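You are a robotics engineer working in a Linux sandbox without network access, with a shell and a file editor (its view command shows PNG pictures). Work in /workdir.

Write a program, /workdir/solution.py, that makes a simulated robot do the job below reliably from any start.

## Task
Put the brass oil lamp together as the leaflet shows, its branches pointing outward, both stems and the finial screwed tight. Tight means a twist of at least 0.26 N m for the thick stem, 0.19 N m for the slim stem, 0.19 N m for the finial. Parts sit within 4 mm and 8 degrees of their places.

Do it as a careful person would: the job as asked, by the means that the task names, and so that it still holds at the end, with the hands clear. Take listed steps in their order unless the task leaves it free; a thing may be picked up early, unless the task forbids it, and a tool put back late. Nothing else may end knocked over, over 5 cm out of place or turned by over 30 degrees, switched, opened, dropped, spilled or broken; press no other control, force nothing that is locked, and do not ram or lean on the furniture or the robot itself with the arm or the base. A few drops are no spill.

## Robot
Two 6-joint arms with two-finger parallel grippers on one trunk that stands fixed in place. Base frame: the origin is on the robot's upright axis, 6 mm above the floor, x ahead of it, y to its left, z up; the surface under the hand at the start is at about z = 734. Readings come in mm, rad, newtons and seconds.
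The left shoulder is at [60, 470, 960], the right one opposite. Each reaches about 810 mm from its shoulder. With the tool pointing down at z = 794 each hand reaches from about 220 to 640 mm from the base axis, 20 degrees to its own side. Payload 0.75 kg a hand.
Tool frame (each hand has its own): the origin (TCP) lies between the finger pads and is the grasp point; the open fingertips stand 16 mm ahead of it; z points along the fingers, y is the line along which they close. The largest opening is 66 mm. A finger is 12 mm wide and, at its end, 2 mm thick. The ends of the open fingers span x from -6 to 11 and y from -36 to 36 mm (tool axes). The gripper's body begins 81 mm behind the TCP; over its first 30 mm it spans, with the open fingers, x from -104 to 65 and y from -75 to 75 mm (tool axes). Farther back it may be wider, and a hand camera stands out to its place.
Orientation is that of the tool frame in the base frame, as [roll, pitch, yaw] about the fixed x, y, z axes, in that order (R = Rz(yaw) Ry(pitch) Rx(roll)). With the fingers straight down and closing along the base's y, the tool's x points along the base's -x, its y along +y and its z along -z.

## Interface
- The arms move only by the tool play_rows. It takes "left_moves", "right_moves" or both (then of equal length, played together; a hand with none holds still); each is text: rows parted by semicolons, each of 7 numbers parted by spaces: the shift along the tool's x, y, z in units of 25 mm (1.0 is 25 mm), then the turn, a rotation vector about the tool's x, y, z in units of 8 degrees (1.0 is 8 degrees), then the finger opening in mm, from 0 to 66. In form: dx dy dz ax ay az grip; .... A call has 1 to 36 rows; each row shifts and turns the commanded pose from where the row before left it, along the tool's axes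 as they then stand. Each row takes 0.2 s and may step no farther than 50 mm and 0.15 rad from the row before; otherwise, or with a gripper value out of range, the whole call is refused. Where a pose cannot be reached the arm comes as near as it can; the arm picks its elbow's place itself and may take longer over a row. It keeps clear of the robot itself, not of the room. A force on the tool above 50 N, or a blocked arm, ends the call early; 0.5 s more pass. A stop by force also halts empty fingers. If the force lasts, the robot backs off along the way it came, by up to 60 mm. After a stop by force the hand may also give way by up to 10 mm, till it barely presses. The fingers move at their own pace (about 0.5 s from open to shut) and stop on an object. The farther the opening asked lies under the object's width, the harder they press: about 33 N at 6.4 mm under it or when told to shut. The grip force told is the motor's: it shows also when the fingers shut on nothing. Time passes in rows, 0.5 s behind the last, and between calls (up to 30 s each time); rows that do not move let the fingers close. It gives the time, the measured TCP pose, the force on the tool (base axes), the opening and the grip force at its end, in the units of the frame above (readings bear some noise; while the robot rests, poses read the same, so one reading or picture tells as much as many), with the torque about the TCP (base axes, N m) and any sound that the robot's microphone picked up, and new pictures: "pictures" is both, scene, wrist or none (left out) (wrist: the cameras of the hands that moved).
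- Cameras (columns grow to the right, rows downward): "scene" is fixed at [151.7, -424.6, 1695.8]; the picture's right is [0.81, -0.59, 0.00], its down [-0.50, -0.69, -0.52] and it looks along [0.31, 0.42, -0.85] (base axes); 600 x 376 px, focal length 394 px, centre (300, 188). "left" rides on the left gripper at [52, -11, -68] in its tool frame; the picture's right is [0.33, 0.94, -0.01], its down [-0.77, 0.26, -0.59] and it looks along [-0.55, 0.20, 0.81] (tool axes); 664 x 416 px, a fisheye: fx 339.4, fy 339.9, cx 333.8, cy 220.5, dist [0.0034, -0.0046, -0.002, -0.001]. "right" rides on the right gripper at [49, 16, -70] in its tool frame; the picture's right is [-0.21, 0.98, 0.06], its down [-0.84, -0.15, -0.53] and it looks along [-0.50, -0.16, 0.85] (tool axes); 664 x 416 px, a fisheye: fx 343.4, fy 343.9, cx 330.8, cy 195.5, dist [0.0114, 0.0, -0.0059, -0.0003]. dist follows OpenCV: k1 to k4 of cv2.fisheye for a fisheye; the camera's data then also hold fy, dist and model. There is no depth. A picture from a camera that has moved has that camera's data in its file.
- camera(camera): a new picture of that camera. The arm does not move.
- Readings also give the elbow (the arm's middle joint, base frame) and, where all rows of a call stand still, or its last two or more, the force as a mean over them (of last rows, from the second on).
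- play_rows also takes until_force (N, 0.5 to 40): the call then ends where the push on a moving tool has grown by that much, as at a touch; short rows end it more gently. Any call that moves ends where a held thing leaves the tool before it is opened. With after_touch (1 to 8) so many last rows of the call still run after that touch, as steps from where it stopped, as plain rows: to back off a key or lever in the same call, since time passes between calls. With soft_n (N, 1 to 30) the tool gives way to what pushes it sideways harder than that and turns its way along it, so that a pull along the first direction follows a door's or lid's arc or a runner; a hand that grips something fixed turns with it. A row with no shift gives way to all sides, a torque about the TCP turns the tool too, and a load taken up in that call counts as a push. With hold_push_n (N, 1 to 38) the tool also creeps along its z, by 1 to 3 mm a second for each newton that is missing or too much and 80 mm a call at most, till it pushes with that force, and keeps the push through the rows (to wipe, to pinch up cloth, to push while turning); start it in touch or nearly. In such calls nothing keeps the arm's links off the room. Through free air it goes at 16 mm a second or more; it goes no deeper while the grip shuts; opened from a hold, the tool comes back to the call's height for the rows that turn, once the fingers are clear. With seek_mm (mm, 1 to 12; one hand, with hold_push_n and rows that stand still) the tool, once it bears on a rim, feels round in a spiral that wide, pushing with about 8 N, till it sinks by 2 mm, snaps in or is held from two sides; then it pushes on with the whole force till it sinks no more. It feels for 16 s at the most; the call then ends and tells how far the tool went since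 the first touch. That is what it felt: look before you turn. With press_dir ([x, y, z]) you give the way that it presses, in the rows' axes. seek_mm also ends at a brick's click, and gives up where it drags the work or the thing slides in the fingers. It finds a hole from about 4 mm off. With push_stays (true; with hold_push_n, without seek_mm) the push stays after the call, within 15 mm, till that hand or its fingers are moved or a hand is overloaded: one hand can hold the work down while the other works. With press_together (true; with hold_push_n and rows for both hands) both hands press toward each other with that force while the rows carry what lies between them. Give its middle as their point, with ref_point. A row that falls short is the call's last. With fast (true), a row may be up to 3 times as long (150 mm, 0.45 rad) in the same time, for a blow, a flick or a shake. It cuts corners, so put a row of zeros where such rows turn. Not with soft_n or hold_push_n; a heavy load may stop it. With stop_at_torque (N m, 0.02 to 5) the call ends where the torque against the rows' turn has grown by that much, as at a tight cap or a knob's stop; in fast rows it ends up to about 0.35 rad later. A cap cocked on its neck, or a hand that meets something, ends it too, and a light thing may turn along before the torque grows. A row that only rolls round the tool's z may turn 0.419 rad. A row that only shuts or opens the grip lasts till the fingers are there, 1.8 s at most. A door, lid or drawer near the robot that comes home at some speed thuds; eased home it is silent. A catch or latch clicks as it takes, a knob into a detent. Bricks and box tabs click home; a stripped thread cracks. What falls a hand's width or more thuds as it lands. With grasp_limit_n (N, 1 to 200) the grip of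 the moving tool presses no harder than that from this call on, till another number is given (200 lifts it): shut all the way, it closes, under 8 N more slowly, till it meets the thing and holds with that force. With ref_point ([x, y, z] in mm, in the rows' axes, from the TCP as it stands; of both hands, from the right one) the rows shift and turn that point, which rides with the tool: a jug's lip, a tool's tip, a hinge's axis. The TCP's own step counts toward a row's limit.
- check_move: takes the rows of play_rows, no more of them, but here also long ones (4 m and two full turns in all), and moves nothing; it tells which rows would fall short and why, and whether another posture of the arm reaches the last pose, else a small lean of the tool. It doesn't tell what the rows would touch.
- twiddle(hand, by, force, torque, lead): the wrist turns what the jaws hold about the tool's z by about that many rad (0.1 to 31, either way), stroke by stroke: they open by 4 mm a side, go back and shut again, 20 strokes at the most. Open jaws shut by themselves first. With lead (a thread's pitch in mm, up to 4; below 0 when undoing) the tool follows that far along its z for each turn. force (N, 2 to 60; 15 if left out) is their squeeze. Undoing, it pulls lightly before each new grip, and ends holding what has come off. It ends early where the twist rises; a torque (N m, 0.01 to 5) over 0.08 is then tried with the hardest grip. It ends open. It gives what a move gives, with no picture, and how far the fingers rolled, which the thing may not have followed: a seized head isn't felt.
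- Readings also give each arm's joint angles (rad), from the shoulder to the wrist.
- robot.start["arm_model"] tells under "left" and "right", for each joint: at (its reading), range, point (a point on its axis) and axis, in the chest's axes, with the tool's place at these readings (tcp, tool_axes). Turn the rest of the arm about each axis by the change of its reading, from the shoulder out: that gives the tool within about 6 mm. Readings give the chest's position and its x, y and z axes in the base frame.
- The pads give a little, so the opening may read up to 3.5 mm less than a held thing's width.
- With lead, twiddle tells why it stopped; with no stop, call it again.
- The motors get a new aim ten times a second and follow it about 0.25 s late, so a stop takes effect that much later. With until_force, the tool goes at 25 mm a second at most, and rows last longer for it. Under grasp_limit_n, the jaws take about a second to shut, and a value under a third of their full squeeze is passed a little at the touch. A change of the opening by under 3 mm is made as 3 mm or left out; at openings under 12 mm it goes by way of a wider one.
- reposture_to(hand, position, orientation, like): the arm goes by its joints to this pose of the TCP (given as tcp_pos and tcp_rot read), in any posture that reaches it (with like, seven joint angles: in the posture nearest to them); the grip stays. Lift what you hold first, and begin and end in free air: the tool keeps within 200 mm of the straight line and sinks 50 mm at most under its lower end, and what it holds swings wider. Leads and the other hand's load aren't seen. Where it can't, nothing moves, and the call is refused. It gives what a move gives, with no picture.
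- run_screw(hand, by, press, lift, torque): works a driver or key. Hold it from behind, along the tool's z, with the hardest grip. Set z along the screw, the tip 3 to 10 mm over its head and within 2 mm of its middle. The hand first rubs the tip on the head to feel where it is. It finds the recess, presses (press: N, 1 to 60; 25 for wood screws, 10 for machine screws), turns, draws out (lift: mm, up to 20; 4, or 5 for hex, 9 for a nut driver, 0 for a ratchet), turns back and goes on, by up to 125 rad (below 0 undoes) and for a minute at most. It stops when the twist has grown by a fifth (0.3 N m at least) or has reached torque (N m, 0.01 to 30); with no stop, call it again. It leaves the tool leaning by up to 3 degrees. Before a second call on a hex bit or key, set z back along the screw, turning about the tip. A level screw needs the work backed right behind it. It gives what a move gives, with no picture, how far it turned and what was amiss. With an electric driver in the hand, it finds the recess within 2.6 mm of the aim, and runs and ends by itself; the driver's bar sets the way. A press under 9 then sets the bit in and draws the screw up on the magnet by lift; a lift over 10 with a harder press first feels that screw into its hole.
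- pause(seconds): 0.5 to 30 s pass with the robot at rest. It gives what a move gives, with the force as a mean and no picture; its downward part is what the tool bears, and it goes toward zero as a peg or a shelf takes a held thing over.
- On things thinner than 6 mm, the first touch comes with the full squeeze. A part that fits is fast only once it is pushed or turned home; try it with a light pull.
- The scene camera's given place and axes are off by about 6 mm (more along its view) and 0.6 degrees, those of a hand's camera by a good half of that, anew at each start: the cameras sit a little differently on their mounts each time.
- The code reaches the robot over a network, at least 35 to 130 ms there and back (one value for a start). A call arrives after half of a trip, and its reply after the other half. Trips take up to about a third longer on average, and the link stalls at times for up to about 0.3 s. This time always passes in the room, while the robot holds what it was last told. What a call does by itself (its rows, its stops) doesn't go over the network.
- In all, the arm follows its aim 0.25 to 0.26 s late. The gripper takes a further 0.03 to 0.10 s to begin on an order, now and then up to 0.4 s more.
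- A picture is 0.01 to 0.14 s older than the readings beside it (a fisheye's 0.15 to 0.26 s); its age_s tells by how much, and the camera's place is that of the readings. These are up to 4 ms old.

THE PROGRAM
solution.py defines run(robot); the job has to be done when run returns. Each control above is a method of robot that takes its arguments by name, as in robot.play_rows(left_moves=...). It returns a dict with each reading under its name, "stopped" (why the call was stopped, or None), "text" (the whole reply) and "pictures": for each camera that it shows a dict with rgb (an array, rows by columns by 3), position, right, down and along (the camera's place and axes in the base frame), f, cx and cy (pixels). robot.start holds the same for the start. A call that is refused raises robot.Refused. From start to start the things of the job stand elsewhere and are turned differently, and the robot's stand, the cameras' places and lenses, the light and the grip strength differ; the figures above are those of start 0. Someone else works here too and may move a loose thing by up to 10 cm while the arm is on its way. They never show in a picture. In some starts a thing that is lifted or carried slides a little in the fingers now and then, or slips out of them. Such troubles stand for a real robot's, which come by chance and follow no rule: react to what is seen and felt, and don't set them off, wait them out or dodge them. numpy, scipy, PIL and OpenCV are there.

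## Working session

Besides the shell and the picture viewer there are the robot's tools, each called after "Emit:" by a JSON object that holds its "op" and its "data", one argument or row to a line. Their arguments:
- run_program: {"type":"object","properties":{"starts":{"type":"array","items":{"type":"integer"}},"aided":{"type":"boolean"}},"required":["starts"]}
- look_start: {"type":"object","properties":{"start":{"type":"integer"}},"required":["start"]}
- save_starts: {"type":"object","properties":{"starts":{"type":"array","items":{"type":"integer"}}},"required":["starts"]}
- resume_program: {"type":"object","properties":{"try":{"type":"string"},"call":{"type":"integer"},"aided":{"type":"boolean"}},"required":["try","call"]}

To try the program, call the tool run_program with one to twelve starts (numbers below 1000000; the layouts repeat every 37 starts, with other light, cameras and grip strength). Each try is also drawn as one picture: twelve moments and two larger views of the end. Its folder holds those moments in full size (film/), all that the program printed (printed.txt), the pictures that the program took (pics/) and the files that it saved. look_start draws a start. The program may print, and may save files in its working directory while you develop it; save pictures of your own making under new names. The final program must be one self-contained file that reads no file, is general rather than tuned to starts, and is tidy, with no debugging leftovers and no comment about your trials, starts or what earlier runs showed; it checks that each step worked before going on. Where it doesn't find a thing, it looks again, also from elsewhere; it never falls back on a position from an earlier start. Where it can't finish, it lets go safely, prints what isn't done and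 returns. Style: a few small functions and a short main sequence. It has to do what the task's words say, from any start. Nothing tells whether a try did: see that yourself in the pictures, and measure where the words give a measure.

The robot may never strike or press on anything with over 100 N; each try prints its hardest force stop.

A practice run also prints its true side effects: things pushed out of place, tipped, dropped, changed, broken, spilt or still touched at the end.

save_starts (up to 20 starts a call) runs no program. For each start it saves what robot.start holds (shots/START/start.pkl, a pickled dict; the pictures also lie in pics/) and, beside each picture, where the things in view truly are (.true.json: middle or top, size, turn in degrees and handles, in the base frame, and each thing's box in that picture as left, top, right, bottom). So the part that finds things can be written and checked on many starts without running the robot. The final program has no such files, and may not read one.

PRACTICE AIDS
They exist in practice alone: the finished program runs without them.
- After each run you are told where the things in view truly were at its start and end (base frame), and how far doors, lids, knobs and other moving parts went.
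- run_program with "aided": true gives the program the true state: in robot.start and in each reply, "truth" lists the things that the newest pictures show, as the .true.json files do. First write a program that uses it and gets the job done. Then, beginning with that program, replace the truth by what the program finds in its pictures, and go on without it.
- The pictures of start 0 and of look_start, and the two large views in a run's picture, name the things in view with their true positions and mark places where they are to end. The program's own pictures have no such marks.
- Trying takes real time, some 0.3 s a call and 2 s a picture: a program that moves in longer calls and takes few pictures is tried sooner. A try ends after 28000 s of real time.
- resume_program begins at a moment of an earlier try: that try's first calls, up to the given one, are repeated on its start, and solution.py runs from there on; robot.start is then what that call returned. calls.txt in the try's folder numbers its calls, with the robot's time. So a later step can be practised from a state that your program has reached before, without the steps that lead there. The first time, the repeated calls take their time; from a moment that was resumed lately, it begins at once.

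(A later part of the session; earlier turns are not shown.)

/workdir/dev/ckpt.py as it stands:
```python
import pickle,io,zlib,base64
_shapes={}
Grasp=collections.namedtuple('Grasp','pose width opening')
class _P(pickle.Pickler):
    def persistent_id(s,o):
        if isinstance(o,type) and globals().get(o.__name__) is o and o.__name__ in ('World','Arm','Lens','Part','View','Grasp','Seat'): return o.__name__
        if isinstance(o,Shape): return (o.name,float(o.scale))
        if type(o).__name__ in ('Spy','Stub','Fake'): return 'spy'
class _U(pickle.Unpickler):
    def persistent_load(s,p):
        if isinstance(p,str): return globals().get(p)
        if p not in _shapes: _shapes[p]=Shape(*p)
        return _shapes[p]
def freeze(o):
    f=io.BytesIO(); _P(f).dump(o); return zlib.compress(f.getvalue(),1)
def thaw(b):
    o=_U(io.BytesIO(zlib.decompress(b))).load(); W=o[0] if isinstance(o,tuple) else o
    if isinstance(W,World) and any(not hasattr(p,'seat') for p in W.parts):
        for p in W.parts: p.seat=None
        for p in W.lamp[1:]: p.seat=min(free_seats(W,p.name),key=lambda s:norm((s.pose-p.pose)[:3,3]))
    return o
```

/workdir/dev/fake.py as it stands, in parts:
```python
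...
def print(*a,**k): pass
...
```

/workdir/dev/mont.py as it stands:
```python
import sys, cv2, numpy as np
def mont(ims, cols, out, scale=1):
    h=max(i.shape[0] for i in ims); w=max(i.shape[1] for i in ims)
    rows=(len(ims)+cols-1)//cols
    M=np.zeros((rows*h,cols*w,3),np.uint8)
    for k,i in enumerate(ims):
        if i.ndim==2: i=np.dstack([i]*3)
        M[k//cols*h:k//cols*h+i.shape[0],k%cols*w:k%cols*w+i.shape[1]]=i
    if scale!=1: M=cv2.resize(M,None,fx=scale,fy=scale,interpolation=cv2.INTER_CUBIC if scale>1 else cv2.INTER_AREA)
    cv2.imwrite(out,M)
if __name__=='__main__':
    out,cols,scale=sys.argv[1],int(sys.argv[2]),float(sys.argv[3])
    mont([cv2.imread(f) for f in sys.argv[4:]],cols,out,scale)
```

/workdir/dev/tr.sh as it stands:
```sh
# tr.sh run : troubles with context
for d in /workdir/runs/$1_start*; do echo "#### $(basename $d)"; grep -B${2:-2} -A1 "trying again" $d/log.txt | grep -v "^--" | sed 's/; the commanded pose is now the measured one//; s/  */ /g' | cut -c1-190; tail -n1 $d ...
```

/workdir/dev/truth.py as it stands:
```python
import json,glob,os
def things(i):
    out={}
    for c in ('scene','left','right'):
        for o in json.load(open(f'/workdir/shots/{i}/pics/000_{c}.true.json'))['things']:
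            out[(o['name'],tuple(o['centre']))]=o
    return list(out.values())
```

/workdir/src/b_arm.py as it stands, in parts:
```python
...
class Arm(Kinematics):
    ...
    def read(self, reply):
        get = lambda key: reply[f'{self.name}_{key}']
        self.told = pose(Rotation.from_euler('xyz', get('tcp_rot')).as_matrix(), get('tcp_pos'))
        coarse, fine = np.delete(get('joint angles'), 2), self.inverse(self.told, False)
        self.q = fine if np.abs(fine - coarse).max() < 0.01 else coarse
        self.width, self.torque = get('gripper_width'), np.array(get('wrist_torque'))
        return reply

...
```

Emit:
{"op": "run_program", "data": {
  "starts": [12,14,19,20,21,22,23,24],
  "aided": true
}}

```text
start 12: the program ran to its end; ended at 2462 s after 1453 calls; force stops 0; side effects: none; picture: runs/033_start12/film.png
truly, at the start (base frame, mm): lamp foot middle [375.0, 68.0, 762.0], turned 180.0 degrees; drip dish middle [632.0, 377.0, 750.0], turned 180.0 degrees; lamp hub middle [427.0, 380.0, 755.0], turned -59.0 degrees; spouted oil dish middle [565.0, 251.0, 753.0], turned 96.0 degrees; lamp branch middle [315.0, -306.0, 750.0], turned -167.0 degrees; oil cup middle [285.0, -435.0, 747.0], turned 96.0 degrees; lamp branch middle [287.0, -232.0, 747.0], turned -39.0 degrees; oil cup middle [475.0, -310.0, 758.0], turned 85.0 degrees; lamp branch middle [431.0, -451.0, 739.0], turned 151.0 degrees; oil cup middle [558.0, -453.0, 747.0], turned 78.0 degrees; lamp branch middle [412.0, -310.0, 750.0], turned 80.0 degrees; oil cup middle [556.0, -208.0, 758.0], turned -1.0 degrees; thick stem middle [533.0, 367.0, 761.0], turned 110.0 degrees; slim stem middle [532.0, 443.0, 756.0], turned -110.0 degrees; finial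 middle [272.0, 247.0, 743.0], turned 46.0 degrees; stem board middle [475.0, 342.0, 743.0], turned -92.0 degrees
truly, at the end (base frame, mm): lamp foot middle [319.0, 46.0, 762.0], turned 138.0 degrees; drip dish middle [318.0, 45.0, 773.0], turned 22.0 degrees; lamp hub middle [320.0, 46.0, 845.0], turned -116.0 degrees; spouted oil dish middle [320.0, 44.0, 930.0], turned 27.0 degrees; lamp branch middle [369.0, 23.0, 854.0], turned -26.0 degrees; oil cup middle [357.0, 126.0, 878.0], turned -115.0 degrees; lamp branch middle [343.0, 95.0, 854.0], turned 65.0 degrees; oil cup middle [282.0, -33.0, 878.0], turned -120.0 degrees; lamp branch middle [271.0, 70.0, 854.0], turned 154.0 degrees; oil cup middle [399.0, 8.0, 878.0], turned 35.0 degrees; lamp branch middle [297.0, -3.0, 854.0], turned -116.0 degrees; oil cup middle [240.0, 84.0, 878.0], turned 122.0 degrees; thick stem middle [319.0, 46.0, 823.0], turned 35.0 degrees; slim stem middle [319.0, 46.0, 901.0], turned 64.0 degrees; finial middle [319.0, 46.0, 964.0], turned 150.0 degrees; stem board middle [475.0, 342.0, 743.0], turned -92.0 degrees
1430 cup: the arm is held up
1432 cup: the arm is held up
END 1453 2461.7 2862

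start 14: the program ran to its end; ended at 2988 s after 1720 calls; force stops 0; side effects: none; picture: runs/033_start14/film.png
truly, at the start (base frame, mm): lamp foot middle [625.0, 108.0, 769.0], turned 45.0 degrees; drip dish middle [643.0, 488.0, 759.0], turned 32.0 degrees; lamp hub middle [355.0, 436.0, 761.0], turned -138.0 degrees; spouted oil dish middle [581.0, 333.0, 759.0], turned -81.0 degrees; lamp branch middle [488.0, -332.0, 759.0], turned -141.0 degrees; oil cup middle [397.0, -116.0, 765.0], turned 54.0 degrees; lamp branch middle [479.0, -174.0, 756.0], turned 11.0 degrees; oil cup middle [403.0, -212.0, 765.0], turned 132.0 degrees; lamp branch middle [556.0, -252.0, 756.0], turned 12.0 degrees; oil cup middle [657.0, -328.0, 754.0], turned -32.0 degrees; lamp branch middle [658.0, -184.0, 756.0], turned -1.0 degrees; oil cup middle [526.0, -94.0, 765.0], turned 163.0 degrees; thick stem middle [489.0, 462.0, 768.0], turned -91.0 degrees; slim stem middle [340.0, 528.0, 750.0], turned 153.0 degrees; finial middle [389.0, 282.0, 751.0], turned 116.0 degrees; branch board middle [539.0, -179.0, 758.0], turned -85.0 degrees
truly, at the end (base frame, mm): lamp foot middle [423.0, 129.0, 769.0], turned 83.0 degrees; drip dish middle [423.0, 130.0, 782.0], turned -54.0 degrees; lamp hub middle [424.0, 130.0, 861.0], turned 175.0 degrees; spouted oil dish middle [422.0, 131.0, 955.0], turned -121.0 degrees; lamp branch middle [419.0, 69.0, 871.0], turned -95.0 degrees; oil cup middle [326.0, 137.0, 897.0], turned 49.0 degrees; lamp branch middle [364.0, 134.0, 871.0], turned 175.0 degrees; oil cup middle [416.0, 31.0, 897.0], turned 42.0 degrees; lamp branch middle [429.0, 190.0, 871.0], turned 85.0 degrees; oil cup middle [433.0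, 227.0, 897.0], turned -15.0 degrees; lamp branch middle [484.0, 125.0, 871.0], turned -5.0 degrees; oil cup middle [522.0, 122.0, 897.0], turned -114.0 degrees; thick stem middle [423.0, 129.0, 837.0], turned 20.0 degrees; slim stem middle [423.0, 129.0, 923.0], turned 38.0 degrees; finial middle [423.0, 129.0, 993.0], turned 138.0 degrees; stem board middle [508.0, 419.0, 748.0], turned -100.0 degrees
113 foot: stopped in row 10 (left hand): the held thing left the tool; the
122 foot: the foot is not where it was
163 foot: stopped in row 13 (left hand): the held thing left the tool; the
173 foot: the foot is not where it was
228 foot: the foot is not where it was
941 branch: the branch is not where it was
END 1720 2988.1 3359

start 19: the program ran to its end; ended at 2799 s after 1574 calls; force stops 0; side effects: none; picture: runs/033_start19/film.png
truly, at the start (base frame, mm): lamp foot middle [566.0, 33.0, 764.0], turned -170.0 degrees; drip dish middle [660.0, 470.0, 754.0], turned -114.0 degrees; lamp hub middle [481.0, 487.0, 756.0], turned 92.0 degrees; spouted oil dish middle [656.0, 289.0, 754.0], turned 98.0 degrees; lamp branch middle [314.0, -348.0, 750.0], turned 65.0 degrees; oil cup middle [376.0, -248.0, 760.0], turned -56.0 degrees; lamp branch middle [426.0, -350.0, 773.0], turned 85.0 degrees; oil cup middle [446.0, -180.0, 760.0], turned 91.0 degrees; lamp branch middle [500.0, -414.0, 762.0], turned -9.0 degrees; oil cup middle [495.0, -215.0, 760.0], turned 25.0 degrees; lamp branch middle [599.0, -384.0, 762.0], turned -42.0 degrees; oil cup middle [595.0, -283.0, 760.0], turned 46.0 degrees; thick stem middle [512.0, 429.0, 763.0], turned 77.0 degrees; slim stem middle [400.0, 397.0, 758.0], turned -102.0 degrees; finial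 middle [441.0, 268.0, 755.0], turned -18.0 degrees; stem board middle [539.0, 362.0, 743.0], turned -98.0 degrees
truly, at the end (base frame, mm): lamp foot middle [408.0, 114.0, 764.0], turned 160.0 degrees; drip dish middle [409.0, 114.0, 776.0], turned 101.0 degrees; lamp hub middle [408.0, 113.0, 854.0], turned -8.0 degrees; spouted oil dish middle [410.0, 114.0, 946.0], turned 63.0 degrees; lamp branch middle [416.0, 172.0, 864.0], turned 82.0 degrees; oil cup middle [395.0, 18.0, 889.0], turned -161.0 degrees; lamp branch middle [400.0, 55.0, 864.0], turned -98.0 degrees; oil cup middle [313.0, 127.0, 889.0], turned -136.0 degrees; lamp branch middle [350.0, 121.0, 864.0], turned 172.0 degrees; oil cup middle [503.0, 101.0, 889.0], turned 151.0 degrees; lamp branch middle [466.0, 105.0, 864.0], turned -8.0 degrees; oil cup middle [421.0, 208.0, 889.0], turned 75.0 degrees; thick stem middle [408.0, 114.0, 830.0], turned 21.0 degrees; slim stem middle [408.0, 114.0, 915.0], turned 67.0 degrees; finial middle [408.0, 114.0, 983.0], turned 51.0 degrees; stem board middle [539.0, 362.0, 743.0], turned -98.0 degrees
125 foot: the foot is not where it was
729 branch: the branch has shifted in the hand
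919 branch: the branch is not where it was
END 1574 2799.4 3086

start 20: the program ran to its end; ended at 5550 s after 2772 calls; force stops 0; side effects: lamp high on the floor; picture: runs/033_start20/film.png
truly, at the start (base frame, mm): lamp foot middle [629.0, -132.0, 767.0], turned -145.0 degrees; drip dish middle [686.0, 347.0, 754.0], turned 87.0 degrees; lamp hub middle [474.0, 301.0, 760.0], turned 150.0 degrees; spouted oil dish middle [623.0, 195.0, 758.0], turned 152.0 degrees; lamp branch middle [488.0, -429.0, 766.0], turned 137.0 degrees; oil cup middle [397.0, -387.0, 764.0], turned 61.0 degrees; lamp branch middle [399.0, -466.0, 758.0], turned -120.0 degrees; oil cup middle [462.0, -334.0, 764.0], turned -56.0 degrees; lamp branch middle [498.0, -518.0, 766.0], turned 169.0 degrees; oil cup middle [568.0, -407.0, 764.0], turned -79.0 degrees; lamp branch middle [565.0, -345.0, 755.0], turned 16.0 degrees; oil cup middle [664.0, -540.0, 753.0], turned 2.0 degrees; thick stem middle [510.0, 204.0, 766.0], turned 91.0 degrees; slim stem middle [364.0, 356.0, 761.0], turned -33.0 degrees; finial middle [488.0, 139.0, 759.0], turned 66.0 degrees; branch board middle [529.0, -392.0, 757.0], turned -87.0 degrees
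truly, at the end (base frame, mm): lamp foot middle [413.0, -116.0, 767.0], turned -160.0 degrees; drip dish middle [413.0, -116.0, 780.0], turned 17.0 degrees; lamp hub middle [412.0, -115.0, 854.0], turned 0.0 degrees; spouted oil dish middle [623.0, 195.0, 758.0], turned 152.0 degrees; lamp branch middle [488.0, -429.0, 766.0], turned 137.0 degrees; oil cup middle [397.0, -387.0, 764.0], turned 61.0 degrees; lamp branch middle [399.0, -466.0, 758.0], turned -120.0 degrees; oil cup middle [462.0, -334.0, 764.0], turned -56.0 degrees; lamp branch middle [498.0, -518.0, 766.0], turned 169.0 degrees; oil cup middle [568.0, -407.0, 764.0], turned -79.0 degrees; lamp branch middle [565.0, -345.0, 755.0], turned 16.0 degrees; oil cup middle [664.0, -540.0, 753.0], turned 2.0 degrees; thick stem middle [413.0, -116.0, 832.0], turned -120.0 degrees; slim stem middle [173.0, 373.0, 10.0], turned -36.0 degrees; finial middle [488.0, 139.0, 760.0], turned 66.0 degrees; stem board middle [525.0, 265.0, 747.0], turned -83.0 degrees
112 foot: stopped in row 17 (right hand): the held thing left the tool; th
121 foot: the foot is not where it was
404 hub: the hub is not where it was
731 slim stem: no slim stem is to be seen
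1018 slim stem: no slim stem is to be seen
1306 slim stem: no slim stem is to be seen
1598 slim stem: no slim stem is to be seen
1885 slim stem: no slim stem is to be seen
END 2772 5549.6 4385

start 21: the program ran to its end; ended at 2406 s after 1429 calls; force stops 0; side effects: none; picture: runs/033_start21/film.png
truly, at the start (base frame, mm): lamp foot middle [538.0, -50.0, 766.0], turned -34.0 degrees; drip dish middle [631.0, 365.0, 757.0], turned 134.0 degrees; lamp hub middle [482.0, 264.0, 759.0], turned -170.0 degrees; spouted oil dish middle [664.0, 223.0, 757.0], turned 143.0 degrees; lamp branch middle [309.0, -471.0, 752.0], turned -33.0 degrees; oil cup middle [299.0, -401.0, 763.0], turned 95.0 degrees; lamp branch middle [419.0, -354.0, 754.0], turned -162.0 degrees; oil cup middle [551.0, -329.0, 763.0], turned -25.0 degrees; lamp branch middle [364.0, -359.0, 754.0], turned -147.0 degrees; oil cup middle [486.0, -313.0, 763.0], turned -33.0 degrees; lamp branch middle [518.0, -483.0, 752.0], turned 129.0 degrees; oil cup middle [331.0, -278.0, 763.0], turned -62.0 degrees; thick stem middle [536.0, 368.0, 765.0], turned -28.0 degrees; slim stem middle [415.0, 375.0, 760.0], turned -77.0 degrees; finial middle [501.0, 197.0, 758.0], turned -128.0 degrees; branch board middle [440.0, -354.0, 756.0], turned -93.0 degrees
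truly, at the end (base frame, mm): lamp foot middle [367.0, 57.0, 766.0], turned -131.0 degrees; drip dish middle [367.0, 57.0, 779.0], turned 59.0 degrees; lamp hub middle [368.0, 58.0, 855.0], turned -96.0 degrees; spouted oil dish middle [369.0, 59.0, 946.0], turned 139.0 degrees; lamp branch middle [362.0, 0.0, 865.0], turned -96.0 degrees; oil cup middle [378.0, 153.0, 890.0], turned -10.0 degrees; lamp branch middle [425.0, 52.0, 865.0], turned -6.0 degrees; oil cup middle [273.0, 68.0, 890.0], turned 131.0 degrees; lamp branch middle [310.0, 64.0, 865.0], turned 174.0 degrees; oil cup middle [358.0, -36.0, 890.0], turned -17.0 degrees; lamp branch middle [374.0, 116.0, 865.0], turned 84.0 degrees; oil cup middle [462.0, 48.0, 890.0], turned -121.0 degrees; thick stem middle [367.0, 57.0, 832.0], turned 142.0 degrees; slim stem middle [367.0, 57.0, 915.0], turned 157.0 degrees; finial middle [367.0, 57.0, 982.0], turned -129.0 degrees; branch board middle [440.0, -354.0, 756.0], turned -93.0 degrees
END 1429 2406.4 2783

start 22: the program ran to its end; ended at 2803 s after 1656 calls; force stops 0; side effects: none; picture: runs/033_start22/film.png
truly, at the start (base frame, mm): lamp foot middle [573.0, -86.0, 773.0], turned 102.0 degrees; drip dish middle [675.0, 349.0, 759.0], turned 161.0 degrees; lamp hub middle [361.0, 340.0, 767.0], turned 175.0 degrees; spouted oil dish middle [579.0, 144.0, 764.0], turned 76.0 degrees; lamp branch middle [539.0, -464.0, 762.0], turned -97.0 degrees; oil cup middle [619.0, -527.0, 760.0], turned -118.0 degrees; lamp branch middle [463.0, -441.0, 762.0], turned -137.0 degrees; oil cup middle [483.0, -353.0, 770.0], turned 159.0 degrees; lamp branch middle [454.0, -547.0, 750.0], turned -14.0 degrees; oil cup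 middle [371.0, -331.0, 770.0], turned -143.0 degrees; lamp branch middle [338.0, -510.0, 765.0], turned -87.0 degrees; oil cup middle [617.0, -381.0, 770.0], turned -97.0 degrees; thick stem middle [374.0, 160.0, 772.0], turned -179.0 degrees; slim stem middle [518.0, 377.0, 757.0], turned -121.0 degrees; finial middle [428.0, 112.0, 766.0], turned 9.0 degrees; branch board middle [477.0, -396.0, 763.0], turned -95.0 degrees
truly, at the end (base frame, mm): lamp foot middle [397.0, -101.0, 773.0], turned 87.0 degrees; drip dish middle [397.0, -101.0, 785.0], turned 91.0 degrees; lamp hub middle [397.0, -102.0, 855.0], turned -179.0 degrees; spouted oil dish middle [399.0, -103.0, 939.0], turned 54.0 degrees; lamp branch middle [396.0, -48.0, 864.0], turned 91.0 degrees; oil cup middle [484.0, -100.0, 887.0], turned -42.0 degrees; lamp branch middle [450.0, -101.0, 864.0], turned 1.0 degrees; oil cup middle [398.0, -189.0, 887.0], turned 120.0 degrees; lamp branch middle [343.0, -102.0, 864.0], turned -179.0 degrees; oil cup middle [310.0, -103.0, 887.0], turned 152.0 degrees; lamp branch middle [398.0, -155.0, 864.0], turned -89.0 degrees; thick stem middle [397.0, -101.0, 833.0], turned 132.0 degrees; slim stem middle [397.0, -101.0, 911.0], turned -52.0 degrees; finial middle [397.0, -101.0, 972.0], turned -27.0 degrees; branch board middle [477.0, -396.0, 763.0], turned -95.0 degrees; stem board middle [497.0, 228.0, 754.0], turned -92.0 degrees
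135 foot: the foot is not where it was
177 foot: stopped in row 21 (right hand): the held thing left the tool; th
187 foot: the foot is not where it was
1350 finial: out of reach
END 1656 2802.6 3227

start 23: the program ran to its end; ended at 2560 s after 1489 calls; force stops 0; side effects: none; picture: runs/033_start23/film.png
truly, at the start (base frame, mm): lamp foot middle [413.0, -139.0, 767.0], turned 51.0 degrees; drip dish middle [484.0, 282.0, 758.0], turned -167.0 degrees; lamp hub middle [348.0, 159.0, 760.0], turned -46.0 degrees; spouted oil dish middle [630.0, 241.0, 758.0], turned -141.0 degrees; lamp branch middle [430.0, -585.0, 743.0], turned 15.0 degrees; oil cup middle [325.0, -386.0, 764.0], turned 73.0 degrees; lamp branch middle [537.0, -412.0, 755.0], turned -40.0 degrees; oil cup middle [414.0, -402.0, 764.0], turned -86.0 degrees; lamp branch middle [320.0, -475.0, 759.0], turned -123.0 degrees; oil cup middle [489.0, -363.0, 764.0], turned -30.0 degrees; lamp branch middle [564.0, -558.0, 762.0], turned 46.0 degrees; oil cup middle [580.0, -365.0, 764.0], turned 54.0 degrees; thick stem middle [516.0, 142.0, 766.0], turned -42.0 degrees; slim stem middle [368.0, 253.0, 761.0], turned -120.0 degrees; finial middle [530.0, 82.0, 759.0], turned -83.0 degrees; branch board middle [456.0, -420.0, 757.0], turned -95.0 degrees
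truly, at the end (base frame, mm): lamp foot middle [372.0, -72.0, 767.0], turned 51.0 degrees; drip dish middle [372.0, -72.0, 779.0], turned 57.0 degrees; lamp hub middle [372.0, -73.0, 854.0], turned -3.0 degrees; spouted oil dish middle [375.0, -72.0, 943.0], turned 103.0 degrees; lamp branch middle [316.0, -69.0, 864.0], turned 177.0 degrees; oil cup middle [378.0, 20.0, 888.0], turned 25.0 degrees; lamp branch middle [376.0, -16.0, 864.0], turned 87.0 degrees; oil cup middle [280.0, -67.0, 888.0], turned -135.0 degrees; lamp branch middle [429.0, -76.0, 864.0], turned -3.0 degrees; oil cup middle [367.0, -166.0, 888.0], turned 23.0 degrees; oil cup middle [465.0, -79.0, 888.0], turned 125.0 degrees; thick stem middle [372.0, -72.0, 831.0], turned -140.0 degrees; slim stem middle [372.0, -72.0, 913.0], turned -95.0 degrees; finial middle [372.0, -72.0, 979.0], turned -138.0 degrees; branch board middle [452.0, -424.0, 757.0], turned -94.0 degrees; stem board middle [494.0, 194.0, 747.0], turned -94.0 degrees
419 slim stem: stopped in row 3 (left hand): the held thing left the tool;
817 branch: the fingers missed the branch
826 branch: the branch is not where it was
END 1489 2559.8 2899

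start 24: the program ran to its end; ended at 383 s after 207 calls; force stops 0; side effects: none; picture: runs/033_start24/film.png
truly, at the start (base frame, mm): lamp foot middle [549.0, -119.0, 763.0], turned -14.0 degrees; drip dish middle [565.0, 272.0, 753.0], turned 56.0 degrees; lamp hub middle [454.0, 260.0, 756.0], turned -13.0 degrees; spouted oil dish middle [594.0, 163.0, 753.0], turned -66.0 degrees; lamp branch middle [332.0, -410.0, 751.0], turned 171.0 degrees; oil cup middle [468.0, -566.0, 749.0], turned -25.0 degrees; lamp branch middle [407.0, -440.0, 761.0], turned 35.0 degrees; oil cup middle [515.0, -361.0, 759.0], turned 53.0 degrees; lamp branch middle [357.0, -509.0, 749.0], turned -113.0 degrees; oil cup middle [498.0, -487.0, 759.0], turned 69.0 degrees; lamp branch middle [589.0, -531.0, 743.0], turned -115.0 degrees; oil cup middle [587.0, -381.0, 759.0], turned -88.0 degrees; thick stem middle [657.0, 270.0, 750.0], turned -59.0 degrees; slim stem middle [345.0, 247.0, 757.0], turned 19.0 degrees; finial middle [300.0, 90.0, 744.0], turned -6.0 degrees; stem board middle [487.0, 233.0, 743.0], turned -88.0 degrees
truly, at the end (base frame, mm): lamp foot middle [346.0, -61.0, 763.0], turned -20.0 degrees; drip dish middle [347.0, -61.0, 775.0], turned 74.0 degrees; lamp hub middle [454.0, 260.0, 756.0], turned -13.0 degrees; spouted oil dish middle [594.0, 163.0, 753.0], turned -66.0 degrees; lamp branch middle [332.0, -410.0, 751.0], turned 171.0 degrees; oil cup middle [468.0, -566.0, 749.0], turned -25.0 degrees; lamp branch middle [407.0, -440.0, 761.0], turned 35.0 degrees; oil cup middle [515.0, -361.0, 759.0], turned 53.0 degrees; lamp branch middle [357.0, -509.0, 749.0], turned -113.0 degrees; oil cup middle [498.0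, -487.0, 759.0], turned 69.0 degrees; lamp branch middle [589.0, -531.0, 743.0], turned -115.0 degrees; oil cup middle [587.0, -381.0, 759.0], turned -88.0 degrees; thick stem middle [744.0, 231.0, 751.0], turned 37.0 degrees; slim stem middle [345.0, 247.0, 757.0], turned 19.0 degrees; finial middle [300.0, 90.0, 744.0], turned -6.0 degrees; branch board middle [439.0, -411.0, 752.0], turned -101.0 degrees
182 thick stem: the thick stem is not where it was
206 thick stem: the thick stem cannot be grasped
207 thick stem: the thick stem cannot be grasped
207 thick stem: the thick stem cannot be grasped
207 thick stem: the thick stem cannot be grasped
207 thick stem: the thick stem cannot be grasped
207 thick stem: the thick stem cannot be grasped
207 thick stem: the thick stem cannot be grasped
END 207 382.4 335
```

```bash
cd /workdir; sh dev/tr.sh 033 | cut -c1-200 | head -70; grep -h -A1 'pulled' runs/033_start*/log.txt | grep -B1 'free air' | grep pulled | awk '{printf "%s ", $3}'; echo; for s in 12 14 19 21 22 23; do echo s$s; grep -A1 'pulled' runs/033_start$s/log.txt | grep -v '^--' | cut -c1-60 | paste - - | grep -v 'free air'; done
```

```text
#### 033_start12
== 1422 cup t=2387 real=2792
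1428 inspect cup [-1.98 4.43 -2.55 -0.03 -0.01 0. ] -0.48 lamp [265.94 22. 728.96]
cup: the arm is held up; trying again
 at 1430 ['secure', 'inspect', 'watch', 'look_around', 'look', 'go', 'follow']
== 1430 cup t=2407 real=2812
cup: the arm is held up; trying again
 at 1432 ['secure', 'inspect', 'watch', 'look_around', 'look', 'go', 'follow']
END 1453 2461.7 2862
#### 033_start14
109 seize left <foot [626.6 100.5 768.5] tilt 0.0> width 7.7 7.5 tool z [ 0.28 -0.42 -0.87] at [-2. 3. 55.]
 >> 110 play_rows stopped in row 10 (left hand): the held thing left the tool
foot: stopped in row 10 (left hand): the held thing left the tool; trying again
 at 113 ['place_foot', 'drag', 'slide', 'follow', 'play']
== 113 foot t=198 real=180
122 confirm <foot [558.2 107.7 761.5] tilt 21.1> -0.65 -0.66
foot: the foot is not where it was; trying again
 at 122 ['place_foot', 'examine', 'confirm']
159 seize left <foot [602.4 113.8 768.5] tilt 0.0> width 7.4 7.5 tool z [ 0.17 -0.47 -0.87] at [-1. 4. 55.]
 >> 160 play_rows stopped in row 13 (left hand): the held thing left the tool
foot: stopped in row 13 (left hand): the held thing left the tool; trying again
 at 163 ['place_foot', 'drag', 'slide', 'follow', 'play']
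== 163 foot t=290 real=246
173 confirm <foot [505.9 118.6 767.4] tilt 0.0> -0.83 -0.83
foot: the foot is not where it was; trying again
 at 173 ['place_foot', 'examine', 'confirm']
== 217 foot t=390 real=321
228 confirm <foot [418.8 119.3 765.5] tilt 0.0> -0.59 -0.71
foot: the foot is not where it was; trying again
 at 228 ['place_foot', 'examine', 'confirm']
930 seize right <branch [ 552.9 -258.9 756.4] tilt 91.4> width 15.1 11.5 tool z [ 0.29 -0.21 -0.93] at [68. 10. -8.]
941 confirm <branch [587.9 1.2 870.1] tilt 79.0> -0.38 -0.39
branch: the branch is not where it was; trying again
 at 941 ['mount', 'hand_over', 'examine', 'confirm']
END 1720 2988.1 3359
#### 033_start19
== 116 foot t=211 real=189
125 confirm <foot [411.1 104.5 761.4] tilt 0.0> 0.04 -0.81
foot: the foot is not where it was; trying again
 at 125 ['place_foot', 'examine', 'confirm']
717 seize right <branch [ 601.7 -381.6 762.2] tilt 8.9> width 7.5 7.5 tool z [ 0.57 -0.54 -0.63] at [14. 0. 22.]
729 in hand [ 2.28 -0.95 -2.17 -0. -0. 0. ] off [ 5.86 2.24 49.79 0.01 -0.02] like 0.94 0.71 lamp [411.03 113.14 730.53]
branch: the branch has shifted in the hand; trying again
 at 729 ['mount', 'insert', 'aim']
== 909 branch t=1585 real=1593
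919 confirm <branch [485.8 -84.1 755.8] tilt 73.3> 0.07 0.39
branch: the branch is not where it was; trying again
 at 919 ['mount', 'fetch', 'examine', 'confirm']
END 1574 2799.4 3086
#### 033_start20
108 seize right <foot [ 627.1 -126.2 767.2] tilt 0.0> width 7.2 7.2 tool z [ 0.29 0.4 -0.87] at [-0. -0. 54.]
 >> 109 play_rows stopped in row 17 (right hand): the held thing left the tool
foot: stopped in row 17 (right hand): the held thing left the tool; trying again
 at 112 ['place_foot', 'drag', 'slide', 'follow', 'play']
== 112 foot t=200 real=186
121 confirm <foot [ 493.7 -119. 764.3] tilt 0.0> -0.46 -0.55
foot: the foot is not where it was; trying again
 at 121 ['place_foot', 'examine', 'confirm']
 >> 399 play_rows heard: thud, thud
404 confirm <hub [469.4 305.8 762.4] tilt 0.0> -0.79 -0.92
hub: the hub is not where it was; trying again
 at 404 ['mount', 'fetch', 'examine', 'confirm']
710 slim stem [-0.21 -0.04] <slim stem [ 694.9 -581.8 756.6] tilt 88.9> 3039
710 slim stem [0.07 0.07] <slim stem [ 681.4 -575.9 793.3] tilt 31.1> 3039
slim stem: no slim stem is to be seen; trying again
 at 731 ['mount', 'fetch', 'search']
1018 slim stem [-0.] <slim stem [498.1 304.8 845.5] tilt 99.6> 66
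1018 slim stem [-0.] <slim stem [498.1 304.8 845.5] tilt 99.6> 66
slim stem: no slim stem is to be seen; trying again
 at 1018 ['mount', 'fetch', 'search']
5.2 5.8 6.8 3.8 3.4 5.7 4.0 6.6 3.6 4.6 2.3 5.1 5.4 6.9 4.8 5.9 2.3 5.7 13.2 
s12
1202   pulled 8.7	1214   in hand [ 0.56  0.18 -0.92  0.01 -0.03 -0.04] off [ 1
1231   pulled -0.1	1243   inspect finial [-0.35  0.52  6.62  0.01 -0.02  0.  ] 
s14
1497   pulled -0.1	1509   inspect finial [-0.65 -0.06  9.18  0.   -0.01 -0.  ] 
s19
1402   pulled 0.1	1413   inspect finial [-0.43  0.3   5.68  0.    0.    0.  ] 
s21
238   pulled 0.0	249   inspect thick stem [ 0.3   0.22  5.72  0.02 -0.01 -0. 
1224   pulled 0.1	1235   inspect finial [ 0.89  0.9   5.94  0.01 -0.02 -0.  ] 
s22
349   pulled 0.2	361   inspect thick stem [ 0.06 -0.18  5.63  0.    0.01 -0. 
607   pulled 11.4	618   in hand [-0.37 -0.54 -0.19  0.   -0.02 -0.  ] off [-1.
634   pulled 0.2	645   inspect slim stem [-0.24  0.12  5.38 -0.    0.   -0.  
1415   pulled 0.1	1426   inspect finial [-0.95  0.01  8.05 -0.    0.    0.  ] 
s23
1260   pulled 0.0	1271   inspect finial [-0.78 -0.24  9.12 -0.    0.    0.  ] 
```

```bash
cd /workdir && awk '$1>=380 && $1<=480 || /^==/ || /^ / || /again/' runs/033_start20/log.txt | grep -v creep | cut -c1-210 | head -70
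```

```text
== 90 foot t=153 real=152
  >> 109 play_rows stopped in row 17 (right hand): the held thing left the tool; the commanded pose is now the measured one
foot: stopped in row 17 (right hand): the held thing left the tool; the commanded pose is now the measured one; trying again
   at 112 ['place_foot', 'drag', 'slide', 'follow', 'play']
== 112 foot t=200 real=186
foot: the foot is not where it was; trying again
   at 121 ['place_foot', 'examine', 'confirm']
== 121 foot t=219 real=201
== 164 foot t=296 real=260
== 174 drip dish t=318 real=275
== 232 thick stem t=404 real=363
384   tighten 4 0.48 0.09
394   inspect thick stem [-0.03  0.   -0.34  0.    0.   -0.  ] 0.89 lamp [ 411.14 -110.45  736.69]
== 394 hub t=665 real=646
  >> 399 play_rows heard: thud, thud
404   confirm <hub [469.4 305.8 762.4] tilt 0.0> -0.79 -0.92
hub: the hub is not where it was; trying again
   at 404 ['mount', 'fetch', 'examine', 'confirm']
== 404 hub t=684 real=661
423   gone <slim stem [359.8 359.9 761.8] tilt 91.0>
423    hub           [0.84 0.84] <hub [474.9 250.1 761.2] tilt 0.4> 978
423    slim stem     [-0.  -1.2] <slim stem [486.8 241.1 763.2] tilt 79.3> 63
423    slim stem     [-0.87 -1.2 ] <slim stem [586.8 210.1 774.2] tilt 118.0> 63
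429   confirm <hub [474.5 250.7 760.2] tilt 0.0> 0.93 0.9
432   confirm <hub [474.7 250.8 760.1] tilt 0.0> 0.96 0.95
441   seize left <hub [474.7 250.8 760.1] tilt 0.0> width 55.7 56.0 tool z [ 0.32  0.56 -0.77] at [-2.  0. 21.]
452   in hand [ 1.11  0.17 -1.09 -0.   -0.01 -0.01] off [-2.43 -0.54 48.82 -0.   -0.  ] like 0.96 0.96 lamp [ 411.59 -110.89  736.87]
467   sunk [ 0.28 -0.86  0.43] lean 40
471   in hand [-0.72  0.01  0.46  0.    0.01  0.  ] off [ 0.72 -0.44  0.12 -0.01 -0.  ] like 0.89 0.76 lamp [ 412.1  -111.87  737.31]
== 481 slim stem t=805 real=771
slim stem: no slim stem is to be seen; trying again
   at 731 ['mount', 'fetch', 'search']
== 731 slim stem t=1323 real=1167
slim stem: no slim stem is to be seen; trying again
   at 1018 ['mount', 'fetch', 'search']
== 1018 slim stem t=1910 real=1594
slim stem: no slim stem is to be seen; trying again
   at 1306 ['mount', 'fetch', 'search']
== 1306 slim stem t=2504 real=2043
slim stem: no slim stem is to be seen; trying again
   at 1598 ['mount', 'fetch', 'search']
== 1598 slim stem t=3125 real=2515
slim stem: no slim stem is to be seen; trying again
   at 1885 ['mount', 'fetch', 'search']
== 1885 slim stem t=3726 real=2975
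slim stem: no slim stem is to be seen; trying again
   at 2172 ['mount', 'fetch', 'search']
== 2172 slim stem t=4303 real=3403
slim stem: the slim stem is not where it was; trying again
   at 2200 ['mount', 'fetch', 'examine', 'confirm']
== 2200 slim stem t=4364 real=3450
slim stem: no slim stem is to be seen; trying again
   at 2483 ['mount', 'fetch', 'search']
== 2483 slim stem t=4947 real=3885
slim stem: no slim stem is to be seen; trying again
   at 2772 ['mount', 'fetch', 'search']
```

```bash
cd /workdir/dev && cat lib.py | head -60; cat sv.py; sed -n '390,402p' ../runs/033_start20/calls.txt | cut -c1-150; python3 - <<'E'
from lib import *
import glob,re
fs=sorted(glob.glob('/workdir/runs/033_start20/v_[0-9]*.pkl'),key=lambda f:int(re.findall(r'v_(\d+)',f)[0]))
for f in fs:
    n=int(re.findall(r'v_(\d+)',f)[0])
    if n>430: break
    W,v,tr=thaw(open(f,'rb').read())
    print(n,v['arm'].name,[(o['name'][:8],o['centre'],o['yaw'],o['tilt']) for o in tr or [] if 'slim' in o['name'] or 'hub' in o['name'] or 'stem board' in o['name']])
E
```

```text
import glob,pickle,sys,time,json
sys.path.insert(0,'/workdir/dev')
for _f in sorted(glob.glob('/workdir/src/*.py')): exec(compile(open(_f).read(),_f,'exec'))
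exec(open('/workdir/dev/ckpt.py').read())
def debug(*a): print(*a)
from mont import mont
from truth import things
np.set_printoptions(precision=2, suppress=True, linewidth=170)
def start(i): return pickle.load(open(f'/workdir/shots/{i}/start.pkl','rb'))
class Stub:
    def __init__(s,st): s.start=st
def load(run,i):
    arms={h:Arm(h,Stub(start(i))) for h in('left','right')}; V=[]
    for v in pickle.load(open(f'/workdir/runs/{run:03d}_start{i}/views.pkl','rb')):
        a=arms[v['h']]; a.read(v['last']); V.append(View(a,v['c'])); V[-1].raw=v
    return arms,V
def overlay(v):
    im=v.rgb[...,::-1].copy(); im[v.open==0]=im[v.open==0]//2+np.uint8([60,0,30]); im[(v.marks==0)&(v.open>0)]=(120,0,0)
    for u in v.lens.project(v.edge).round().astype(int): im[u[1],u[0]]=(255,255,0)
    return im
def overlay(v):
    im=v.rgb[...,::-1].copy(); im[v.open==0]=im[v.open==0]//2+np.uint8([60,0,30]); im[(v.marks==0)&(v.open>0)]=(120,0,0)
    for u in v.lens.project(v.brass_rim[0]).round().astype(int): im[u[1],u[0]]=(255,255,0)
    for u in v.lens.project(v.table_rim[0]).round().astype(int): im[u[1],u[0]]=(255,0,255)
    return im
def prep(run,i):
    arms,V=load(run,i); A=[arms['left'],arms['right']]
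    for a in A: a.lens.learn_colours([v for v in V if v.arm is a])
    for v in V: v.classify()
    bench,share=calibrate(A,V)
    for v in V: v.place(); v.classify()
    return A,V,bench,share
def cached(run,i):
    import os
    f=f'/workdir/tmp/cal_{run}_{i}.pkl'
    if not os.path.exists(f):
        A,V,bench,share=prep(run,i); pickle.dump(([a.errors for a in A],bench),open(f,'wb')); return A,V,bench
    E,bench=pickle.load(open(f,'rb')); arms,V=load(run,i); A=[arms['left'],arms['right']]
    for a,e in zip(A,E): a.lens.learn_colours([v for v in V if v.arm is a]); a.set_errors(e)
    for v in V: v.place(); v.classify()
    return A,V,bench
def alltruth(V):
    T={}
    for v in V:
        for o in v.raw['truth']: T[(o['name'],tuple(np.round(np.array(o['centre'])/6)))]=o
    return list(T.values())
def draw(im,v,part,cam=None,col=(0,0,255),S=1,o=(0,0)):
    cam=inv(part.pose)@(v.pose if cam is None else cam); sh=part.shape; r=unit(sh.skin-cam[:3,3])
    g=sh.graze(np.tile(cam[:3,3],(len(r),1)),r)[0]
    for u in v.lens.project(apply(inv(cam),sh.skin[g>-.12])): cv2.circle(im,tuple(((u-o+.5)*S-.5).round().astype(int).tolist()),int(S>2.5),col,-1)
def crop(v,part,cam=None,size=300,others=()):
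    cam=v.pose if cam is None else cam
    u=v.lens.project(apply(inv(cam)@part.pose,part.shape.skin)); c=(u.max(0)+u.min(0))/2; r=np.ptp(u,axis=0).max()/2+10; S=size/(2*r); o=c-r
    im=np.ascontiguousarray(v.rgb[...,::-1]); im[v.open==0]=im[v.open==0]//2+np.uint8([40,0,20])
    im=cv2.warpAffine(im,np.array([[S,0,(.5-o[0])*S-.5],[0,S,(.5-o[1])*S-.5]]),(size,size),flags=cv2.INTER_CUBIC)
    for u in v.lens.project(v.brass_rim[0]): cv2.circle(im,tuple(((u-o+.5)*S-.5).round().astype(int).tolist()),0,(255,255,0),-1)
    for p in (part,*others): draw(im,v,p,cam,S=S,o=o)
    return im
def more(A,run,i=0,idx=None):
    arms={a.name:a for a in A}; V=[]
"""sv.py run half x,y,z|name n1 n2 ... : montage of views (whole picture + crop) with the world's parts drawn"""
from lib import *
run=sys.argv[1]; half=float(sys.argv[2]); c=np.array(eval(sys.argv[3]),float); ims=[]
for n in sys.argv[4:]:
    v=getview(run,n); P=allparts(v.world)
    im=np.hstack([cv2.resize(overlay(v),(510,320)),upright(v,c,half,P,320)]); cv2.putText(im,f'{n} {v.arm.name}',(4,14),0,.45,(255,255,255)); ims.append(im)
while len(ims)%2: ims.append(ims[0]*0)
cv2.imwrite('/workdir/tmp/sv.png',np.vstack([np.hstack(ims[i:i+2]) for i in range(0,len(ims),2)]))
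390 654.8 s camera
391 662.6 s play_rows
392 663.8 s play_rows
393 664.8 s pause
394 664.9 s camera
395 669.7 s play_rows
396 672.1 s play_rows
397 673.1 s pause
398 673.2 s camera
399 677.6 s play_rows
400 678.7 s pause
401 678.7 s camera
402 683.4 s play_rows
93 right [('lamp hub', [474.0, 301.0, 760.0], 150.0, 0), ('slim ste', [364.0, 356.0, 761.0], -33.0, 90)]
96 right [('lamp hub', [474.0, 301.0, 760.0], 150.0, 0), ('slim ste', [364.0, 356.0, 761.0], -33.0, 90)]
99 right [('lamp hub', [474.0, 301.0, 760.0], 150.0, 0), ('slim ste', [364.0, 356.0, 761.0], -33.0, 90)]
115 right [('lamp hub', [474.0, 301.0, 760.0], 150.0, 0), ('slim ste', [364.0, 356.0, 761.0], -33.0, 90)]
118 right [('lamp hub', [474.0, 301.0, 760.0], 150.0, 0), ('slim ste', [364.0, 356.0, 761.0], -33.0, 90)]
121 right [('lamp hub', [474.0, 301.0, 760.0], 150.0, 0), ('slim ste', [364.0, 356.0, 761.0], -33.0, 90)]
125 right [('lamp hub', [474.0, 301.0, 760.0], 150.0, 0), ('slim ste', [364.0, 356.0, 761.0], -33.0, 90)]
128 right [('lamp hub', [474.0, 301.0, 760.0], 150.0, 0), ('slim ste', [364.0, 356.0, 761.0], -33.0, 90)]
131 right [('lamp hub', [474.0, 301.0, 760.0], 150.0, 0), ('slim ste', [364.0, 356.0, 761.0], -33.0, 90), ('stem boa', [525.0, 265.0, 747.0], -83.0, 0)]
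134 right [('lamp hub', [474.0, 301.0, 760.0], 150.0, 0), ('slim ste', [364.0, 356.0, 761.0], -33.0, 90)]
137 right [('lamp hub', [474.0, 301.0, 760.0], 150.0, 0), ('slim ste', [364.0, 356.0, 761.0], -33.0, 90)]
140 right [('lamp hub', [474.0, 301.0, 760.0], 150.0, 0), ('slim ste', [364.0, 356.0, 761.0], -33.0, 90)]
143 right [('lamp hub', [474.0, 301.0, 760.0], 150.0, 0), ('slim ste', [364.0, 356.0, 761.0], -33.0, 90)]
146 right [('lamp hub', [474.0, 301.0, 760.0], 150.0, 0), ('slim ste', [364.0, 356.0, 761.0], -33.0, 90)]
149 right [('lamp hub', [474.0, 301.0, 760.0], 150.0, 0), ('slim ste', [364.0, 356.0, 761.0], -33.0, 90)]
168 right [('lamp hub', [474.0, 301.0, 760.0], 150.0, 0), ('slim ste', [364.0, 356.0, 761.0], -33.0, 90)]
171 right [('lamp hub', [474.0, 301.0, 760.0], 150.0, 0), ('slim ste', [364.0, 356.0, 761.0], -33.0, 90)]
174 right [('lamp hub', [474.0, 301.0, 760.0], 150.0, 0), ('slim ste', [364.0, 356.0, 761.0], -33.0, 90)]
178 left [('lamp hub', [474.0, 301.0, 760.0], 150.0, 0), ('slim ste', [364.0, 356.0, 761.0], -33.0, 90), ('stem boa', [525.0, 265.0, 747.0], -83.0, 0)]
181 left [('lamp hub', [474.0, 301.0, 760.0], 150.0, 0), ('slim ste', [364.0, 356.0, 761.0], -33.0, 90)]
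184 left [('lamp hub', [474.0, 301.0, 760.0], 150.0, 0), ('slim ste', [364.0, 356.0, 761.0], -33.0, 90), ('stem boa', [525.0, 265.0, 747.0], -83.0, 0)]
199 right [('lamp hub', [474.0, 301.0, 760.0], 150.0, 0), ('slim ste', [364.0, 356.0, 761.0], -33.0, 90)]
202 right [('lamp hub', [474.0, 301.0, 760.0], 150.0, 0), ('slim ste', [364.0, 356.0, 761.0], -33.0, 90)]
204 left [('lamp hub', [474.0, 301.0, 760.0], 150.0, 0), ('slim ste', [364.0, 356.0, 761.0], -33.0, 90)]
220 right [('lamp hub', [474.0, 301.0, 760.0], 150.0, 0), ('slim ste', [364.0, 356.0, 761.0], -33.0, 90)]
222 left [('lamp hub', [474.0, 301.0, 760.0], 150.0, 0), ('slim ste', [364.0, 356.0, 761.0], -33.0, 90)]
229 right [('lamp hub', [474.0, 301.0, 760.0], 150.0, 0), ('slim ste', [364.0, 356.0, 761.0], -33.0, 90)]
232 right [('lamp hub', [474.0, 301.0, 760.0], 150.0, 0), ('slim ste', [364.0, 356.0, 761.0], -33.0, 90), ('stem boa', [525.0, 265.0, 747.0], -83.0, 0)]
236 left [('lamp hub', [474.0, 301.0, 760.0], 150.0, 0), ('slim ste', [364.0, 356.0, 761.0], -33.0, 90), ('stem boa', [525.0, 265.0, 747.0], -83.0, 0)]
239 left [('lamp hub', [474.0, 301.0, 760.0], 150.0, 0), ('slim ste', [364.0, 356.0, 761.0], -33.0, 90), ('stem boa', [525.0, 265.0, 747.0], -83.0, 0)]
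242 left [('lamp hub', [474.0, 301.0, 760.0], 150.0, 0), ('slim ste', [364.0, 356.0, 761.0], -33.0, 90), ('stem boa', [525.0, 265.0, 747.0], -83.0, 0)]
262 right [('lamp hub', [474.0, 301.0, 760.0], 150.0, 0), ('slim ste', [362.0, 356.0, 761.0], -28.0, 94)]
265 right [('lamp hub', [474.0, 301.0, 760.0], 150.0, 0), ('slim ste', [362.0, 356.0, 761.0], -27.0, 94)]
267 left [('lamp hub', [474.0, 301.0, 760.0], 150.0, 0), ('slim ste', [362.0, 356.0, 761.0], -27.0, 94)]
278 right [('lamp hub', [474.0, 301.0, 760.0], 150.0, 0), ('slim ste', [361.0, 356.0, 761.0], -25.0, 96)]
280 left [('lamp hub', [474.0, 301.0, 760.0], 150.0, 0), ('slim ste', [361.0, 356.0, 761.0], -25.0, 96)]
288 right [('lamp hub', [474.0, 301.0, 760.0], 150.0, 0), ('slim ste', [361.0, 356.0, 761.0], -25.0, 96)]
291 right [('lamp hub', [474.0, 301.0, 760.0], 150.0, 0), ('slim ste', [361.0, 356.0, 761.0], -25.0, 96)]
390 right [('lamp hub', [474.0, 301.0, 760.0], 150.0, 0), ('slim ste', [361.0, 356.0, 761.0], -25.0, 96), ('stem boa', [525.0, 265.0, 747.0], -83.0, 0)]
394 right [('lamp hub', [474.0, 301.0, 760.0], 150.0, 0), ('slim ste', [361.0, 356.0, 761.0], -25.0, 96)]
398 left [('lamp hub', [479.0, 245.0, 760.0], 150.0, 0), ('slim ste', [330.0, 366.0, 750.0], 166.0, 90), ('stem boa', [525.0, 265.0, 747.0], -83.0, 0)]
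401 left [('lamp hub', [479.0, 245.0, 760.0], 150.0, 0), ('slim ste', [173.0, 373.0, 10.0], -36.0, 90), ('stem boa', [525.0, 265.0, 747.0], -83.0, 0)]
404 left [('lamp hub', [479.0, 245.0, 760.0], 150.0, 0), ('slim ste', [173.0, 373.0, 10.0], -36.0, 90), ('stem boa', [525.0, 265.0, 747.0], -83.0, 0)]
407 left [('lamp hub', [479.0, 245.0, 760.0], 150.0, 0), ('slim ste', [173.0, 373.0, 10.0], -36.0, 90), ('stem boa', [525.0, 265.0, 747.0], -83.0, 0)]
410 left [('lamp hub', [479.0, 245.0, 760.0], 150.0, 0), ('slim ste', [173.0, 373.0, 10.0], -36.0, 90), ('stem boa', [525.0, 265.0, 747.0], -83.0, 0)]
413 left [('lamp hub', [479.0, 245.0, 760.0], 150.0, 0), ('slim ste', [173.0, 373.0, 10.0], -36.0, 90), ('stem boa', [525.0, 265.0, 747.0], -83.0, 0)]
416 left [('lamp hub', [479.0, 245.0, 760.0], 150.0, 0), ('slim ste', [173.0, 373.0, 10.0], -36.0, 90), ('stem boa', [525.0, 265.0, 747.0], -83.0, 0)]
420 left [('lamp hub', [479.0, 245.0, 760.0], 150.0, 0), ('slim ste', [173.0, 373.0, 10.0], -36.0, 90), ('stem boa', [525.0, 265.0, 747.0], -83.0, 0)]
423 left [('lamp hub', [479.0, 245.0, 760.0], 150.0, 0), ('slim ste', [173.0, 373.0, 10.0], -36.0, 90), ('stem boa', [525.0, 265.0, 747.0], -83.0, 0)]
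426 left [('lamp hub', [479.0, 245.0, 760.0], 150.0, 0), ('slim ste', [173.0, 373.0, 10.0], -36.0, 90), ('stem boa', [525.0, 265.0, 747.0], -83.0, 0)]
429 left [('lamp hub', [479.0, 245.0, 760.0], 150.0, 0), ('slim ste', [173.0, 373.0, 10.0], -36.0, 90), ('stem boa', [525.0, 265.0, 747.0], -83.0, 0)]
```

```bash
cd /workdir/dev && grep -v creep ../runs/033_start20/log.txt | awk '$1>=232 && $1<=265' | cut -c1-200; python3 sv.py 033_start20 90 362,358,760 236 242 390 398 && cat top.py | head -40
```

```text
232   inspect drip dish [ 0.47 -1.06 -0.09  0.01  0.01  0.  ] 0.74 lamp [ 411.96 -110.24  736.21]
239   confirm <thick stem [506.  209.5 765.9] tilt 89.3> 0.98 0.96
242   confirm <thick stem [505.9 209.6 765.7] tilt 89.3> 0.95 0.96
251   seize left <thick stem [505.9 209.6 765.7] tilt 89.3> width 34.6 34.4 tool z [-0.33 -0.15 -0.93] at [-5.  1. 32.]
257   pulled 4.6
258   free air False
"""top.py file.pkl ... : top view of worlds"""
from lib import *
def top(W,S=.5,extra=()):
    xs,ys=np.arange(850,150,-1/S),np.arange(750,-750,-1/S); G=grid(xs,ys,[0]).reshape(len(xs),len(ys),3)
    im=np.zeros(G.shape,np.uint8); im[on_map(W.inland,G)>0]=(70,110,70); im[on_map(W.foreign,G)<0]=(160,160,160)
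    im[W.ground_distance(G+(W.height+6)*Z)<0]=(40,60,110); im[W.ground_distance(G+(W.height+18)*Z)<0]=(0,0,0)
    pt=lambda p:(int((750-p[1])*S),int((850-p[0])*S))
    for p in allparts(W):
        for s in apply(p.pose,p.shape.skin[:500]): cv2.circle(im,pt(s),0,(40,200,240),-1)
    for b in [*[x for a in W.arms for x in arm_balls(a,a.q,a.width)],*extra]: cv2.circle(im,pt(b),int(b[3]*S),(255,150,150),1)
    return im
if __name__=='__main__': mont([top(thaw(open(f,'rb').read())) for f in sys.argv[1:]],2,'/workdir/tmp/top.png')
```

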